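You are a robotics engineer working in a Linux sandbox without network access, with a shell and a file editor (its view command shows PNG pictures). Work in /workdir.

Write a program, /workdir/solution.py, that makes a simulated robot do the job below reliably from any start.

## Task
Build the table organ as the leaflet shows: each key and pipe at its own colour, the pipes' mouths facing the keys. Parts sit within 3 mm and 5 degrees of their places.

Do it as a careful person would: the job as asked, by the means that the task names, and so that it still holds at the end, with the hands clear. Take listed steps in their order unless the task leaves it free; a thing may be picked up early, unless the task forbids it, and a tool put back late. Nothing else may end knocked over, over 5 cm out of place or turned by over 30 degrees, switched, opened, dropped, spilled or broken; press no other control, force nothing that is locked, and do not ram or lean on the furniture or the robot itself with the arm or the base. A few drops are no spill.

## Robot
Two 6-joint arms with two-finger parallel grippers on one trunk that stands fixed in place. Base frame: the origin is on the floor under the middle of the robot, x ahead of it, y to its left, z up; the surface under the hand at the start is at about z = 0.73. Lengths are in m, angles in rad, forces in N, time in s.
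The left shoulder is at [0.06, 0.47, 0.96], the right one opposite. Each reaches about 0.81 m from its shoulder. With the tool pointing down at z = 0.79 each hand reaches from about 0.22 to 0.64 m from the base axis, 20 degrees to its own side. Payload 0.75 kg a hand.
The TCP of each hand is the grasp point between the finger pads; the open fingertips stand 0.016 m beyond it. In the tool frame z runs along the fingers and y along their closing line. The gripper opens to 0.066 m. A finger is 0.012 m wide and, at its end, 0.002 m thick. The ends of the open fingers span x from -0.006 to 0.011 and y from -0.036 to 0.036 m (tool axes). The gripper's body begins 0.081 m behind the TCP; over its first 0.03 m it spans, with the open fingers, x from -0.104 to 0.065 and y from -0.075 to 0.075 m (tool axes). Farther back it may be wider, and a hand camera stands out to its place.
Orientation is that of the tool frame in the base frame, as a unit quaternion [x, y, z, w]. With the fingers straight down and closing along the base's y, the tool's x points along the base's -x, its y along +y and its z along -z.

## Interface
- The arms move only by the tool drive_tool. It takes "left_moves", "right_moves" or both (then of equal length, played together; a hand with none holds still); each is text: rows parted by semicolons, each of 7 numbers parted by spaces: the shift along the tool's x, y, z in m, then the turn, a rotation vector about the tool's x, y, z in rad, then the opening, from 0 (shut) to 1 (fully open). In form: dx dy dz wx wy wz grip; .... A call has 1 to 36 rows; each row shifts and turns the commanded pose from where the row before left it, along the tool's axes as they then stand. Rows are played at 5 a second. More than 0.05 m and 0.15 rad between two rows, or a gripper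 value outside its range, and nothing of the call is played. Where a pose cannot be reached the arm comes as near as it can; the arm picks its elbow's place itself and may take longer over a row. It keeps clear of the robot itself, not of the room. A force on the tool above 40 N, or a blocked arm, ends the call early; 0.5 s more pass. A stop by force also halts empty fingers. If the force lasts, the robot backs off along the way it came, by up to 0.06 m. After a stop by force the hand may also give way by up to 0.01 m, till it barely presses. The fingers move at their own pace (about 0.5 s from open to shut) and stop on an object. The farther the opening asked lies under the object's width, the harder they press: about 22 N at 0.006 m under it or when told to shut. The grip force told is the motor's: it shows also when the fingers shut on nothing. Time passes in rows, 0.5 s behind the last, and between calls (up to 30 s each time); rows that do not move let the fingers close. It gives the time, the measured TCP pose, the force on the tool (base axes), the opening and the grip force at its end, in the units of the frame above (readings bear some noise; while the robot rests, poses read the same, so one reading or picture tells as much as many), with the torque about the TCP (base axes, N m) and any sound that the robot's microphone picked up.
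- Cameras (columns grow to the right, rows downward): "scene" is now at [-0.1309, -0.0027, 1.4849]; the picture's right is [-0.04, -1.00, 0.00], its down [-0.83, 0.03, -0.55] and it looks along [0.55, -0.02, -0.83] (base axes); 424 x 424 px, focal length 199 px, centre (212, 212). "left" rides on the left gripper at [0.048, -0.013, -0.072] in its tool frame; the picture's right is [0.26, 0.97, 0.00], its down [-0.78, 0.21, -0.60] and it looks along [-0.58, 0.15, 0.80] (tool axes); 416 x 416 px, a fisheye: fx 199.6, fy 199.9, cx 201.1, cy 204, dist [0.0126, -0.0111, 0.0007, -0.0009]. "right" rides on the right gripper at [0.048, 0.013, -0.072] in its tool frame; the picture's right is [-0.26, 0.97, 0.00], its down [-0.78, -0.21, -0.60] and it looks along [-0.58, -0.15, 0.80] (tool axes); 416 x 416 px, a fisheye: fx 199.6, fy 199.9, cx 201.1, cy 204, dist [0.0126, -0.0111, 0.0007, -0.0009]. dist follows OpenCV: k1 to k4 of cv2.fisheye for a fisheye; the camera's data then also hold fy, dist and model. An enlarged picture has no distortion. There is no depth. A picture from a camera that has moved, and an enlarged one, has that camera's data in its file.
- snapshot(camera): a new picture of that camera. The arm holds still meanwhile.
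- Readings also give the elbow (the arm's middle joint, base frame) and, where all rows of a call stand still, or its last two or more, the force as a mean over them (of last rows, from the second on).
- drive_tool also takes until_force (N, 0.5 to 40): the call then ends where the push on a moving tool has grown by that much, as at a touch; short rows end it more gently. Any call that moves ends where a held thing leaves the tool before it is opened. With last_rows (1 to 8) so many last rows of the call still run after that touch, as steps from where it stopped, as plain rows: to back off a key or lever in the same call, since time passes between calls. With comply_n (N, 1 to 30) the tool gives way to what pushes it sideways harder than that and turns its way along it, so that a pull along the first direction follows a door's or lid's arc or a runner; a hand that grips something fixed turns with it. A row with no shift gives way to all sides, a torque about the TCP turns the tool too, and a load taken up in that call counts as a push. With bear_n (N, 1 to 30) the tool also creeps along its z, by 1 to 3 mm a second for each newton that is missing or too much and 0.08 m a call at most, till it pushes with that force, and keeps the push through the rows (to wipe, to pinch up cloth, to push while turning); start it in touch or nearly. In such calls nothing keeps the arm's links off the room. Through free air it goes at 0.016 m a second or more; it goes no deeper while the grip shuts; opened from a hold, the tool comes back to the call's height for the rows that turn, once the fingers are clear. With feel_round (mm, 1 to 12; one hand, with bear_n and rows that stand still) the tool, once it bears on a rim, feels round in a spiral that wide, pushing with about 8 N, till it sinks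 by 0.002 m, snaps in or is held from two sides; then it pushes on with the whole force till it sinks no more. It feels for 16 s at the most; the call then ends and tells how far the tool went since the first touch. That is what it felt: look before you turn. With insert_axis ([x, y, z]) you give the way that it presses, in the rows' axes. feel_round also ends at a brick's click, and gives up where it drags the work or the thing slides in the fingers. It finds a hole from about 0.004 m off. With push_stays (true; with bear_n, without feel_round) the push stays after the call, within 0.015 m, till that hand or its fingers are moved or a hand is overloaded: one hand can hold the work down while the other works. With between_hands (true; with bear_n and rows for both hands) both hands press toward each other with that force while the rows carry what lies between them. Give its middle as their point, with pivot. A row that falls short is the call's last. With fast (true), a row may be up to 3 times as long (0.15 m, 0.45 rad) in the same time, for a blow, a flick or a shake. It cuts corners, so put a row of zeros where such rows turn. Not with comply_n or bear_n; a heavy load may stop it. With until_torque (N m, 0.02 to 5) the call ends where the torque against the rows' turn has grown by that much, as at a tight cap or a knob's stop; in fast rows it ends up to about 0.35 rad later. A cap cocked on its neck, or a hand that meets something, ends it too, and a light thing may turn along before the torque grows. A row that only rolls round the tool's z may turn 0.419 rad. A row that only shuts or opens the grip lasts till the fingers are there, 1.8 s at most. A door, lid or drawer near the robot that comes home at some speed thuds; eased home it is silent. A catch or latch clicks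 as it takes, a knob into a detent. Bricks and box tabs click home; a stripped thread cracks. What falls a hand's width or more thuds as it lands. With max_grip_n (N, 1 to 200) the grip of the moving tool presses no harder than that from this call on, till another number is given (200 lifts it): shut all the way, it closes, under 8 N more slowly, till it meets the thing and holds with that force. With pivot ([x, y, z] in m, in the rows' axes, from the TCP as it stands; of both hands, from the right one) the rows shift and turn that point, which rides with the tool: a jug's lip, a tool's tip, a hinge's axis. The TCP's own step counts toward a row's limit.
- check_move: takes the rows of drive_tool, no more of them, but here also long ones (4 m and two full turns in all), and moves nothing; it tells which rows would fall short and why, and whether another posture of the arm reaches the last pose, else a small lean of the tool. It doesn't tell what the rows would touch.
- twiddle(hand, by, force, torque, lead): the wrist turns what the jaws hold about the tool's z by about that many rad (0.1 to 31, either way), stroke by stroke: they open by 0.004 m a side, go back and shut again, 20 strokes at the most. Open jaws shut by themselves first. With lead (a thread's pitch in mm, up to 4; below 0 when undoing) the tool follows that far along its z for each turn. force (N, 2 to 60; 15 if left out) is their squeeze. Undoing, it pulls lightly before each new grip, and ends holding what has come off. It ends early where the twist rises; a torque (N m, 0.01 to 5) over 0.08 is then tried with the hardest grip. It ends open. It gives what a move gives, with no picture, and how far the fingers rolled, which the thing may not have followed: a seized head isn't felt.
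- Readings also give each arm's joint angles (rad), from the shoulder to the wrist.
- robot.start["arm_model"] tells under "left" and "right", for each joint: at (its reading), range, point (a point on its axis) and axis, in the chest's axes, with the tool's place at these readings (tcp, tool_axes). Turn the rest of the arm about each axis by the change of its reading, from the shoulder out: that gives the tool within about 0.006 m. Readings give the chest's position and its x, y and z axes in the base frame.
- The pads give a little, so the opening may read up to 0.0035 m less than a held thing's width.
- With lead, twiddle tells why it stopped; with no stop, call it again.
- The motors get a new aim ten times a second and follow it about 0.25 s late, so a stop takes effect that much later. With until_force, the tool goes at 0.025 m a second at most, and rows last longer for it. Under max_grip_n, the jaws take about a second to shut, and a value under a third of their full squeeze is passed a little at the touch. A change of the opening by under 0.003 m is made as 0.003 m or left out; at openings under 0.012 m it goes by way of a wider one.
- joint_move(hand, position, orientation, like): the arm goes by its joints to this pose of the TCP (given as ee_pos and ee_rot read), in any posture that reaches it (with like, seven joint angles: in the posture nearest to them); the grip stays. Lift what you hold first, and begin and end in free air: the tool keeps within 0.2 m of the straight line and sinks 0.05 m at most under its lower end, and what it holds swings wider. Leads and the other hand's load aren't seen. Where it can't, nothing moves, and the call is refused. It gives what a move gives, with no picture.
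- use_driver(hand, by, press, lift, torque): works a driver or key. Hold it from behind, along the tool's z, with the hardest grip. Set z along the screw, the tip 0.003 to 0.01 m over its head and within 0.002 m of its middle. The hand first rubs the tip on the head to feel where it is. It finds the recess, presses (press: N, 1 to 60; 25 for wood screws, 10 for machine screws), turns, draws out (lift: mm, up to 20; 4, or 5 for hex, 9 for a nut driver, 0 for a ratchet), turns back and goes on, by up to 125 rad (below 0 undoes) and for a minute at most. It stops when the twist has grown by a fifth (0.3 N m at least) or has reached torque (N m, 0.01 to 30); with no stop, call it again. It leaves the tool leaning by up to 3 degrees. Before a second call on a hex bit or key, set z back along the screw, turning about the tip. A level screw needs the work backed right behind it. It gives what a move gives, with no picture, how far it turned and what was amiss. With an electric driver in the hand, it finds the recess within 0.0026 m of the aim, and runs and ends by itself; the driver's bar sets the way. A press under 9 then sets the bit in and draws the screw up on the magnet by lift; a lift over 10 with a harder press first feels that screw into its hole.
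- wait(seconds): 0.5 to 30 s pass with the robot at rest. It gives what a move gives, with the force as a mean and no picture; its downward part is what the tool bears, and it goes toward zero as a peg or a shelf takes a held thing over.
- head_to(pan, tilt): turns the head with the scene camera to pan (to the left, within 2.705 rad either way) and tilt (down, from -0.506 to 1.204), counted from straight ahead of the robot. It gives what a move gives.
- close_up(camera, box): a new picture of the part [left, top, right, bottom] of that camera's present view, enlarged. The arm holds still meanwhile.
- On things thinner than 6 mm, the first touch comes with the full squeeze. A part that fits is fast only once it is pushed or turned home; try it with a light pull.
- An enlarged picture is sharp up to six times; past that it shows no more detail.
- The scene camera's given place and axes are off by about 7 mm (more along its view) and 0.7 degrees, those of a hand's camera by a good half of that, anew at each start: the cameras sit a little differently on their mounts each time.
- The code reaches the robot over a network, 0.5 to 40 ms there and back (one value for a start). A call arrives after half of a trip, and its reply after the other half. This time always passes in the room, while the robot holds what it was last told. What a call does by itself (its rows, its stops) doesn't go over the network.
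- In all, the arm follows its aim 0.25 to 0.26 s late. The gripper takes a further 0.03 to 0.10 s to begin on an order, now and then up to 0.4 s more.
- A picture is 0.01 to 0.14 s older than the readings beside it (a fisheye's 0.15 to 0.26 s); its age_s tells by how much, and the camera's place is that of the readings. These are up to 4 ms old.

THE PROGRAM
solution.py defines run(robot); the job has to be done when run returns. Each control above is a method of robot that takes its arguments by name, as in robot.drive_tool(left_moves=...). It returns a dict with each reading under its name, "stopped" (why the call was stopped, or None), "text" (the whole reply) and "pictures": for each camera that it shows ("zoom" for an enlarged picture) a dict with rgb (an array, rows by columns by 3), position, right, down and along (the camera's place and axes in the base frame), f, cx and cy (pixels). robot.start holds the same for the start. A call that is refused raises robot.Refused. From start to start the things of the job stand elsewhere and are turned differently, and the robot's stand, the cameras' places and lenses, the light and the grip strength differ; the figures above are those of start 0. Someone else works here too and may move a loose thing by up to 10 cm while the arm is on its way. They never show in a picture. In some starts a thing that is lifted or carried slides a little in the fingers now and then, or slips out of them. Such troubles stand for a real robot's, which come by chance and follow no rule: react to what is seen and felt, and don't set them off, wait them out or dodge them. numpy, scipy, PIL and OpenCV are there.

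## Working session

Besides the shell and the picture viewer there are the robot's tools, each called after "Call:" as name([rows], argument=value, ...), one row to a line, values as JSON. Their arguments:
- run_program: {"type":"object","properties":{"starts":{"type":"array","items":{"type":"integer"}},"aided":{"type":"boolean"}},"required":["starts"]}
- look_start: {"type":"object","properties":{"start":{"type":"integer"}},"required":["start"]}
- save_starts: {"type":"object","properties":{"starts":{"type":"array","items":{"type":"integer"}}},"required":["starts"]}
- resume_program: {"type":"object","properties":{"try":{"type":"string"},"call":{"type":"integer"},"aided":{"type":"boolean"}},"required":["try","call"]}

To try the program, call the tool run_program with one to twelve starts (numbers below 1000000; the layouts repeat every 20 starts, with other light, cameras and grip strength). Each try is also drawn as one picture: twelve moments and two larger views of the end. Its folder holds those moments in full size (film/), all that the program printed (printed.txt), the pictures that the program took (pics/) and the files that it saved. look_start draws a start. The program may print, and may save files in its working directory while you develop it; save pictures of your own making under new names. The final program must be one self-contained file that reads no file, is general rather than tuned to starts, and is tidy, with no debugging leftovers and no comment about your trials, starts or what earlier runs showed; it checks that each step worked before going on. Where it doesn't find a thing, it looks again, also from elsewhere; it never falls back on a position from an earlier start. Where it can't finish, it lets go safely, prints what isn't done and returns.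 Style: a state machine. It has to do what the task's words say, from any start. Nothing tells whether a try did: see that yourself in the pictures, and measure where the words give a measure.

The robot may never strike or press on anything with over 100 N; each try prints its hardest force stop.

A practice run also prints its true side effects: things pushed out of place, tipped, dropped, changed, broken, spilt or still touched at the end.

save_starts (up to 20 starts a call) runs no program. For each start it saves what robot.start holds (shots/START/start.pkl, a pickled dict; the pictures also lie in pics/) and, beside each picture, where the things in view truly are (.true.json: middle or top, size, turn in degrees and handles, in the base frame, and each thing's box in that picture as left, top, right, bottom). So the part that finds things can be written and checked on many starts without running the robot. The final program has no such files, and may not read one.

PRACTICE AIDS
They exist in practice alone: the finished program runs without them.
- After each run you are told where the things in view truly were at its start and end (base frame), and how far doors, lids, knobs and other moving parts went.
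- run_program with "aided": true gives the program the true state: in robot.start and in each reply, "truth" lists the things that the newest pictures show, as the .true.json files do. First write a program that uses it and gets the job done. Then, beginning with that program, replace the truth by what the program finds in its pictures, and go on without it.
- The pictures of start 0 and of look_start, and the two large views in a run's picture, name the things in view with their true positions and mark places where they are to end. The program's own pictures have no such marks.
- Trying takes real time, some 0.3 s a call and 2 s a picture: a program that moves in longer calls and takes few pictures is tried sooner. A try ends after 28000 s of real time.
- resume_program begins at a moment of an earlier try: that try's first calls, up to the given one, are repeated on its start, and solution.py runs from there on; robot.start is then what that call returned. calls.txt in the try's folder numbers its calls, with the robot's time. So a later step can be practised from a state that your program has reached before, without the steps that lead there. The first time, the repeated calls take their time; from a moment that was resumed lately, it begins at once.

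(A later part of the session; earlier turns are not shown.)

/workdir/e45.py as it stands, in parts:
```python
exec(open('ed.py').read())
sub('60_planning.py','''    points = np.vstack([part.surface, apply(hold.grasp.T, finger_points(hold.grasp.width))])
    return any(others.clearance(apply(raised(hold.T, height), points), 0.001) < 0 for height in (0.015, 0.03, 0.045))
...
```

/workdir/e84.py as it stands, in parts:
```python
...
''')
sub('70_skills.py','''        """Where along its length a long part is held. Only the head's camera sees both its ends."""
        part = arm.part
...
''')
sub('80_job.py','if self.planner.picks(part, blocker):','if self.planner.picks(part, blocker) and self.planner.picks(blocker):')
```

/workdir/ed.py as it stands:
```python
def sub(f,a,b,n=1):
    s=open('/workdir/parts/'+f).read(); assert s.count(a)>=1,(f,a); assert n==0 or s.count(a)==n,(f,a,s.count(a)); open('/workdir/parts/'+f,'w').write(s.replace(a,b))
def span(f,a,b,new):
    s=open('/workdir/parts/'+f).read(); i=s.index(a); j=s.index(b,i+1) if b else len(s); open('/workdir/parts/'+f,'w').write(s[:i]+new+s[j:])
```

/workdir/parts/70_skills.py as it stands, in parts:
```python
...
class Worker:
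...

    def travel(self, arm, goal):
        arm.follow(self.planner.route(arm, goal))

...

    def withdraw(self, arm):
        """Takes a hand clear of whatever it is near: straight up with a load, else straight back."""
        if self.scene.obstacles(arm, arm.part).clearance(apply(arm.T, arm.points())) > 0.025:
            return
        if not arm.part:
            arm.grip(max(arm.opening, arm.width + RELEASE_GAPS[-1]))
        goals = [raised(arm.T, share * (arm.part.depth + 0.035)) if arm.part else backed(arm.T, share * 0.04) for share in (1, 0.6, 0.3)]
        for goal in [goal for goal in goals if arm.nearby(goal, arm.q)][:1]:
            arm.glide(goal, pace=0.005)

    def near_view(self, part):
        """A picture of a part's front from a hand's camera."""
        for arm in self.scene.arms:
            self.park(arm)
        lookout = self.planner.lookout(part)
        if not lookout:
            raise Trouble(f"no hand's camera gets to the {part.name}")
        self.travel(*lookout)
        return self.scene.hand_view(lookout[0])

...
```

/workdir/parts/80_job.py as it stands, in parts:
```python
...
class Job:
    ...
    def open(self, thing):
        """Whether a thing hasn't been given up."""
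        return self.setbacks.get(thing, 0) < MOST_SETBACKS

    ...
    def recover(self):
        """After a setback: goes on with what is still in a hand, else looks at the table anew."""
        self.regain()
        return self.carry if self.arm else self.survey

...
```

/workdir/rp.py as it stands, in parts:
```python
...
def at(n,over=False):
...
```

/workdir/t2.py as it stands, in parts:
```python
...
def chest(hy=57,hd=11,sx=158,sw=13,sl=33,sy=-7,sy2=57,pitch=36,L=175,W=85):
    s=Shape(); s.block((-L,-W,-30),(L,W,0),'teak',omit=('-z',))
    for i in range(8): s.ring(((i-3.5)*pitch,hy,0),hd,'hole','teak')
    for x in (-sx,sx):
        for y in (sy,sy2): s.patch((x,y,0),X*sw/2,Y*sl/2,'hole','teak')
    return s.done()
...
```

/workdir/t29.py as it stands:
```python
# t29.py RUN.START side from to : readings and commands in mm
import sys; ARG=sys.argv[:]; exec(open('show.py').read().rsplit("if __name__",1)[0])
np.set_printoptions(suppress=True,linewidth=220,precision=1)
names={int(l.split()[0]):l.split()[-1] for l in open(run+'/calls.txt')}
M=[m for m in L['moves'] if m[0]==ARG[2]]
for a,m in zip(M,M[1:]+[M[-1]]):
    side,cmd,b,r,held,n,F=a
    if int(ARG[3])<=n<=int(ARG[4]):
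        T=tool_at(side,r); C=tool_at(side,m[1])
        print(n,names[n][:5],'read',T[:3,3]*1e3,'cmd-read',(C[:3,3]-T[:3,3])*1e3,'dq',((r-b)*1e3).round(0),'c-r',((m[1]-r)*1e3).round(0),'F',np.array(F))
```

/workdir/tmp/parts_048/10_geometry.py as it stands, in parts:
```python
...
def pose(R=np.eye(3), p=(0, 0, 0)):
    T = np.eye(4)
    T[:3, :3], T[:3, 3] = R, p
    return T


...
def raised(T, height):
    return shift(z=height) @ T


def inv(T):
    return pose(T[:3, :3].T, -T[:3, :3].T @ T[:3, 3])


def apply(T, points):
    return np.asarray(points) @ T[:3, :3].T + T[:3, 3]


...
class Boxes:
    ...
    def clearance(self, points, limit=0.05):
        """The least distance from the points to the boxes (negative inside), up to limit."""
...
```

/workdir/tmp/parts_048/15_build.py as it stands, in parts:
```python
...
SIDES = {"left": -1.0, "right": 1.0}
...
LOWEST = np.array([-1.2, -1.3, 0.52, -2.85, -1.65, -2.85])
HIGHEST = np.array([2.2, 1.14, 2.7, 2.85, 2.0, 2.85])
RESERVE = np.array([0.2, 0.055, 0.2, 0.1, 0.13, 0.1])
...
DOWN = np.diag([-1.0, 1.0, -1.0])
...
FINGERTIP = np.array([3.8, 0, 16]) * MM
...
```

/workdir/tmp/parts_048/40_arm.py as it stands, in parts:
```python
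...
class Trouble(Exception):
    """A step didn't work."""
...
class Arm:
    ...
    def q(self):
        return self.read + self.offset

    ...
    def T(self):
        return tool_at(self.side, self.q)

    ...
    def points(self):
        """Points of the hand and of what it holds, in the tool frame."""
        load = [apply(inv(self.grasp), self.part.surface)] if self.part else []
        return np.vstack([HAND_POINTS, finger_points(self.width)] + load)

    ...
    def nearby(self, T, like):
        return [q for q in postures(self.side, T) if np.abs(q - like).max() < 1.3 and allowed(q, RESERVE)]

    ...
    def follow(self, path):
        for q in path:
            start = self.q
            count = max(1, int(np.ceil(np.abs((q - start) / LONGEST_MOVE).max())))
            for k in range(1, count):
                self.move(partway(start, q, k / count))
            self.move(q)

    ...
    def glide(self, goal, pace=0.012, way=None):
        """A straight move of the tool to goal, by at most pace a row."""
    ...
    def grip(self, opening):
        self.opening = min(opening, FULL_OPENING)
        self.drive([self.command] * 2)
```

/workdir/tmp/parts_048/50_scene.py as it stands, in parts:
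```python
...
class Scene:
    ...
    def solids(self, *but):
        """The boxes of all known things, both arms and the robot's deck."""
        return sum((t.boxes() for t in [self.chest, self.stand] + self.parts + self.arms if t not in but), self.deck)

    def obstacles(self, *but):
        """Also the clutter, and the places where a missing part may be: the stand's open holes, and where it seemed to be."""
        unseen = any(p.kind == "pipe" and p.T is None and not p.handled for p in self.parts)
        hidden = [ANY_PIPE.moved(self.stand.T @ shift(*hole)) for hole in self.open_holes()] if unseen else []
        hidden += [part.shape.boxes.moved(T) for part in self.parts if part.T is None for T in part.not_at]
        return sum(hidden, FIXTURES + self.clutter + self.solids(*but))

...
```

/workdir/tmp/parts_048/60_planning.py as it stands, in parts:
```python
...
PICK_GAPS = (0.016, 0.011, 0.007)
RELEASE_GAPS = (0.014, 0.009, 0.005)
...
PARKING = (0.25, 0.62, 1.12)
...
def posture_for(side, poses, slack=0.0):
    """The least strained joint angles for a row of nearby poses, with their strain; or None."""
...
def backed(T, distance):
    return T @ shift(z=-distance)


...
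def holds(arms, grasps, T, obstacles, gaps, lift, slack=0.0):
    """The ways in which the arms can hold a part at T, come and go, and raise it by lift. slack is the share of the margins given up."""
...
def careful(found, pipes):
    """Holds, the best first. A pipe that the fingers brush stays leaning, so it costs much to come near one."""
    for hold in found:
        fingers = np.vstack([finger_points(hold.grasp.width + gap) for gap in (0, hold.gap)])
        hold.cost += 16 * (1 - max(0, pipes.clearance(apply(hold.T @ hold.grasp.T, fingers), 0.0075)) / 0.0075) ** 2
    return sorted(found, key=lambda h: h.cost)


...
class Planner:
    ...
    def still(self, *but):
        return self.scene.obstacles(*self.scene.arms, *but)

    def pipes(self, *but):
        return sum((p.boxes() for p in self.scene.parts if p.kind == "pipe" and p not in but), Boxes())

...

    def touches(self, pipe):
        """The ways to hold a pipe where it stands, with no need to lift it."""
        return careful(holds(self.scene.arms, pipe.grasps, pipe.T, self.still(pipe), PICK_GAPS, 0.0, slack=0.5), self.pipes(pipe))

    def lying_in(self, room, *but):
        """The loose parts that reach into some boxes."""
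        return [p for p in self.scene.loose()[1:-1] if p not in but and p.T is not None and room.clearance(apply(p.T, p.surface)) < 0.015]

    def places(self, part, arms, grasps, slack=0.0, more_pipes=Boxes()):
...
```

```bash
cd /workdir && python t29.py 49.334 left 1303 1322 | cut -c1-190; python show.py 49.334 1282,1307,1310,1311,1322,1385 3
```

```text
1304 joint read [500.4 -47.6 966.7] cmd-read [-0.8 -0.4 37.5] dq [  7.  -8.   2. -18.  19.  30.] c-r [  3. -56.   5.  -9. -10.   7.] F [ 2.2 -4.4 -3.1]
1305 joint read [504.  -48.2 964. ] cmd-read [ 3.2  0.2 14.7] dq [ -5.  17. -23.   4.  -1.  -5.] c-r [ -4. -10. -20.   1.   0.  -3.] F [-8.3 12.2 -2.5]
1306 wait read [504.8 -47.7 964.7] cmd-read [ 2.3 -0.3 14.1] dq [-2.  0. -2.  2.  0.  0.] c-r [ -2. -10. -18.  -1.   0.  -3.] F [-7.3 12.1 -2. ]
1308 drive read [504.9 -47.7 963.6] cmd-read [ 2.2 -0.4 15.1] dq [ 0.  4. -5.  0.  3. -2.] c-r [ -2. -14. -13.  -1.  -3.  -1.] F [-7.9 11.5 -0.7]
1309 wait read [505.1 -47.9 964.4] cmd-read [ 2.  -0.2 14.3] dq [ 0.  0. -2.  0.  0.  0.] c-r [ -2. -14. -11.  -1.  -3.  -1.] F [-7.1 11.9 -0.1]
1312 joint read [ 353.5 -206.  1013. ] cmd-read [ 3.7  4.4 35.9] dq [ 211. -187.  424.  188. -815. -177.] c-r [ -8. -48.   5.  -2. -17.   2.] F [  6.4 -17.8   0. ]
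1313 joint read [ 189.2 -225.2 1096.5] cmd-read [-0.2  7.1 31.9] dq [ 196. -187.  435.  196. -831. -179.] c-r [ -3. -43.   2. -10. -13.   8.] F [  2.  -13.5  -1.2]
1314 joint read [  81.8 -117.  1170.9] cmd-read [-1.3  9.7 22.8] dq [ 193. -185.  433.  171. -827. -159.] c-r [  5. -37.   0.   6. -12.  -6.] F [ 0.6 -9.6 -3.1]
1315 joint read [ 101.4 -190.7 1088.8] cmd-read [ 0.2  0.2 14. ] dq [-124.   70. -177. -449.  623.  496.] c-r [ -1. -11. -14.   0.  -3.  -1.] F [-1.2  9.2 -0.1]
1316 joint read [ 156.3 -199.3 1028. ] cmd-read [ 0.3 -2.  15.8] dq [ -64.   35.  -83. -229.  375.  253.] c-r [  1. -11. -20.   5.   7.  -6.] F [-1.6  9.6  0.2]
1317 joint read [ 238.4 -179.9  986.6] cmd-read [ 0.2 -2.6 15.2] dq [ -61.   31.  -84. -195.  382.  227.] c-r [  3. -11. -19. -15.   9.   9.] F [0.7 8.2 1.5]
1318 joint read [ 319.5 -154.6  986.9] cmd-read [-0.7 -2.6 14.5] dq [ -65.   35.  -93. -206.  241.  233.] c-r [  4. -11. -12. -26.   2.  19.] F [-2.4  9.   1. ]
1319 joint read [ 391.4 -118.2 1007.3] cmd-read [ 5.1  0.4 14.8] dq [ -49.   28.  -78. -234.  238.  259.] c-r [ -5.  -8. -19. -13.   7.   8.] F [-3.2 10.   0.4]
1320 joint read [312.2 -96.5 977.4] cmd-read [ 2.2  3.1 24.9] dq [ 138. -113.  300. -235.   71.  358.] c-r [ -4. -43.   9. -23.   1.  16.] F [  3.7 -10.5  -1.9]
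1321 wait read [312.3 -94.8 977.4] cmd-read [ 2.1  1.4 24.8] dq [  0.  -4.   9. -11.   2.   8.] c-r [ -4. -39.   0. -12.  -1.   8.] F [  1.1 -10.   -2.1]
```

View /workdir/tmp/show.png

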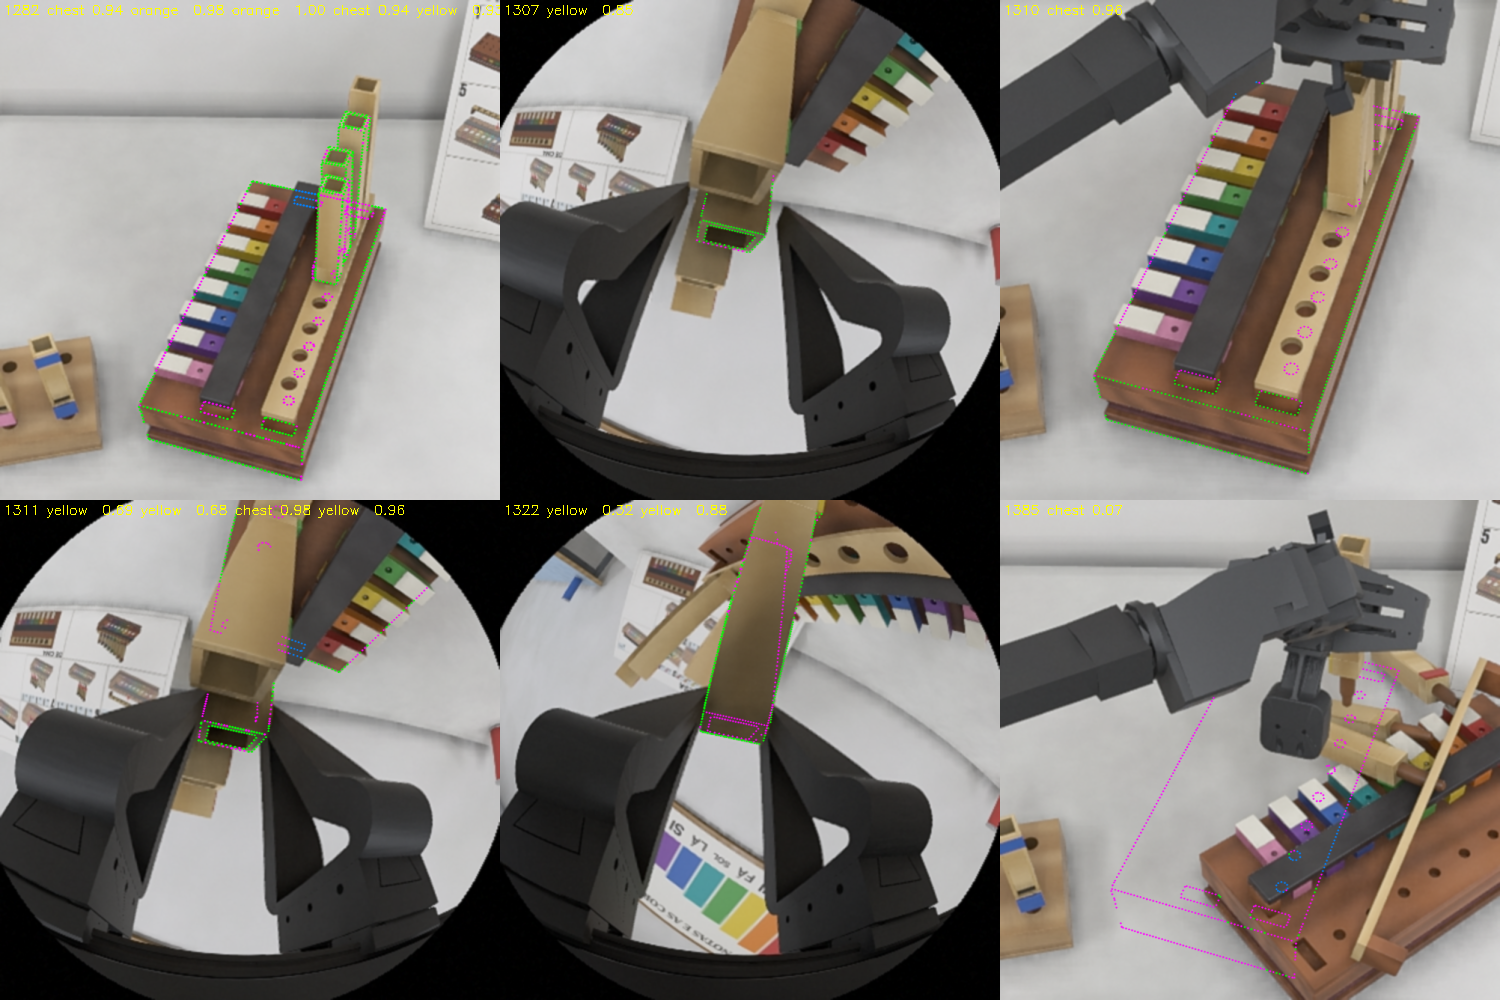

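```bash
cd /workdir && cp -r parts tmp/parts_049 && cat > e86.py <<'E'
exec(open('ed.py').read())
sub('70_skills.py','''    def travel(self, arm, goal):
        arm.follow(''','''    def lodged(self, arm, T):
        """Whether, with the tool at T, the feet of a held part are in their holes."""
        feet = apply(T @ inv(arm.grasp), np.linspace(*arm.part.feet, 9))
        return self.scene.solids(arm.part, *self.scene.arms).clearance(feet) < 0

    def travel(self, arm, goal):
        if arm.part and self.lodged(arm, arm.T):
            raise Trouble(f"the {arm.part.name} hasn't come free")
        arm.follow(''')
span('70_skills.py','    def withdraw(self, arm):','    def near_view','''    def withdraw(self, arm):
        """Takes a hand clear of whatever it is near: straight up with a load, else straight back.

        A load that can't be drawn out of its holes is left standing in them.
        """
        if self.scene.obstacles(arm, arm.part).clearance(apply(arm.T, arm.points())) > 0.025:
            return
        if not arm.part:
            arm.grip(max(arm.opening, arm.width + RELEASE_GAPS[-1]))
        goals = [raised(arm.T, share * (arm.part.depth + 0.035)) if arm.part else backed(arm.T, share * 0.04) for share in (1, 0.6, 0.3)]
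        goals = [goal for goal in goals if arm.nearby(goal, arm.q) and not (arm.part and self.lodged(arm, goal))]
        if goals:
            arm.glide(goals[0], pace=0.005)
        elif arm.part and self.lodged(arm, arm.T):
            arm.part = None
            self.withdraw(arm)

''')
sub('80_job.py','return self.carry if self.arm else self.survey','return self.carry if self.arm and self.scene.chest.T is not None else self.survey')
E
python e86.py && ./build.sh dev/debug.py dev/todo.py && cat > t80.py <<'E'
import sys
exec(open('rp.py').read())
w,v=at(1311); sc=w.scene; a=sc.arms[0]; p={t.name:t for t in sc.parts}['yellow pipe']; p.seat=None
a.part=p; a.grasp=inv(p.T)@a.T
print('q',a.q.round(2),'lo',LOWEST.round(2),'hi',HIGHEST.round(2),RESERVE)
for h in (0,.01,.022,.035,.039,.045,.075): print(h,w.lodged(a,raised(a.T,h)),len(a.nearby(raised(a.T,h),a.q)))
print('back',[len(a.nearby(backed(a.T,d),a.q)) for d in (.012,.024,.04)])
a.part=None
for arm in sc.arms: arm.read=posture_for(arm.side,[pose(DOWN,np.array(PARKING)*(1,-SIDES[arm.side],1))])[1][0]-arm.offset
for h in w.planner.touches(p)[:8]: print(h.arm.side,(apply(h.grasp.T,FINGERTIP)*1e3).round(),h.grasp.T[:3,2].round(1),round(h.cost,2),h.qs[0].round(2))
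E
python t80.py 49.334; grep -n "RESERVE\|^LOWEST\|^HIGHEST" parts/1*.py
```

```text
q [ 0.95  0.99  0.42 -0.39  1.23  0.72] lo [-1.2  -1.3   0.52 -2.85 -1.65 -2.85] hi [2.2  1.14 2.7  2.85 2.   2.85] [0.2   0.055 0.2   0.1   0.13  0.1  ]
0 True 1
0.01 True 0
0.022 True 0
0.035 True 0
0.039 True 0
0.045 False 0
0.075 False 0
back [1, 1, 1]
left [  0.  -5. 163.] [ 0.   1.  -0.2] 4.66 [ 0.53  1.17  0.55  1.47  1.3  -1.7 ]
left [  0.   0. 161.] [-0.6  0.  -0.8] 9.01 [ 0.95  0.97  0.46 -0.37  1.2   0.72]
right [  0.   5. 163.] [ 0.  -1.  -0.2] 14.43 [0.51 0.59 1.64 1.93 0.82 0.84]
right [  0.   5. 163.] [ 0.  -1.  -0.2] 14.82 [ 0.51  0.58  1.63  1.92  0.81 -2.28]
right [  0.   5. 143.] [ 0.  -1.  -0.2] 15.71 [ 0.51  0.62  1.64  1.96  0.83 -2.34]
right [  0.   5. 143.] [ 0.  -1.  -0.2] 16.01 [0.51 0.64 1.65 1.97 0.84 0.78]
left [  0.   0. 162.] [-0.8  0.  -0.6] 16.54 [ 0.99  0.77  0.97 -0.75  0.8   1.11]
left [  0.   0. 162.] [-0.8  0.  -0.6] 16.64 [ 1.    0.76  1.01 -0.78  0.78 -2.  ]
parts/15_build.py:6:LOWEST = np.array([-1.2, -1.3, 0.52, -2.85, -1.65, -2.85])
parts/15_build.py:7:HIGHEST = np.array([2.2, 1.14, 2.7, 2.85, 2.0, 2.85])
parts/15_build.py:8:RESERVE = np.array([0.2, 0.055, 0.2, 0.1, 0.13, 0.1])
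```

```bash
cd /workdir && cat > e87.py <<'E'
exec(open('ed.py').read())
span('60_planning.py','    def touches(self, pipe):','    def lying_in','''    def touches(self, pipe):
        """The ways to hold a pipe where it leans and to set it upright, with no need to lift it."""
        home = self.scene.chest.T @ pipe.homes[0]
        found = [hold for hold in holds(self.scene.arms, pipe.grasps, pipe.T, self.still(pipe), PICK_GAPS, 0.0, slack=0.5)
                 if posture_for(hold.arm.side, [T @ hold.grasp.T for T in (pipe.T, home)], slack=0.5)]
        return careful(found, self.pipes(pipe))

''')
E
python e87.py && ./build.sh dev/debug.py dev/todo.py && python t80.py 49.334 | tail -8 | cut -c1-60; (OMP_NUM_THREADS=1 timeout 550 python mock.py slip=0.1 14:5 > tmp/m1.txt 2>&1 & OMP_NUM_THREADS=1 timeout 550 python mock.py slip=0.15 move=0.1 6:7 > tmp/m2.txt 2>&1; wait); tail -n 3 tmp/m1.txt tmp/m2.txt | cut -c1-600
```

```text
right [  0.   5. 163.] [ 0.  -1.  -0.2] 14.43 [0.51 0.59 1.6
right [  0.   5. 163.] [ 0.  -1.  -0.2] 14.82 [ 0.51  0.58  
right [  0.   5. 143.] [ 0.  -1.  -0.2] 15.71 [ 0.51  0.62  
right [  0.   5. 143.] [ 0.  -1.  -0.2] 16.01 [0.51 0.64 1.6
left [  0.   0. 162.] [-0.8  0.  -0.6] 16.54 [ 0.99  0.77  0
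left [  0.   0. 162.] [-0.8  0.  -0.6] 16.64 [ 1.    0.76  1
right [  0.   0. 162.] [-0.8  0.  -0.6] 16.67 [ 1.02  0.86  
right [  0.   0. 162.] [-0.8  0.  -0.6] 16.72 [ 1.02  0.86  
==> tmp/m1.txt <==
14:5 OK calls 1466 155s swaps 8 aside 3 ['pull [-70.   4.]', 'slip pipe rack', 'pull [-70.   4.]', 'slip pipe rack', 'pull [-70.   4.]', 'pull [-70.   4.]', 'pull [-70.   4.]', 'slip red key'] {"the pipe rack isn't where it was.": 1, "the red key isn't in the hand as it should be.": 1, "the orange key isn't in the hand as it should be.": 1} 

==> tmp/m2.txt <==
6:7 OK calls 1524 96s swaps 13 aside 1 ['moved orange key', 'slip red key', 'slip red key', 'slip red key'] {} 
```

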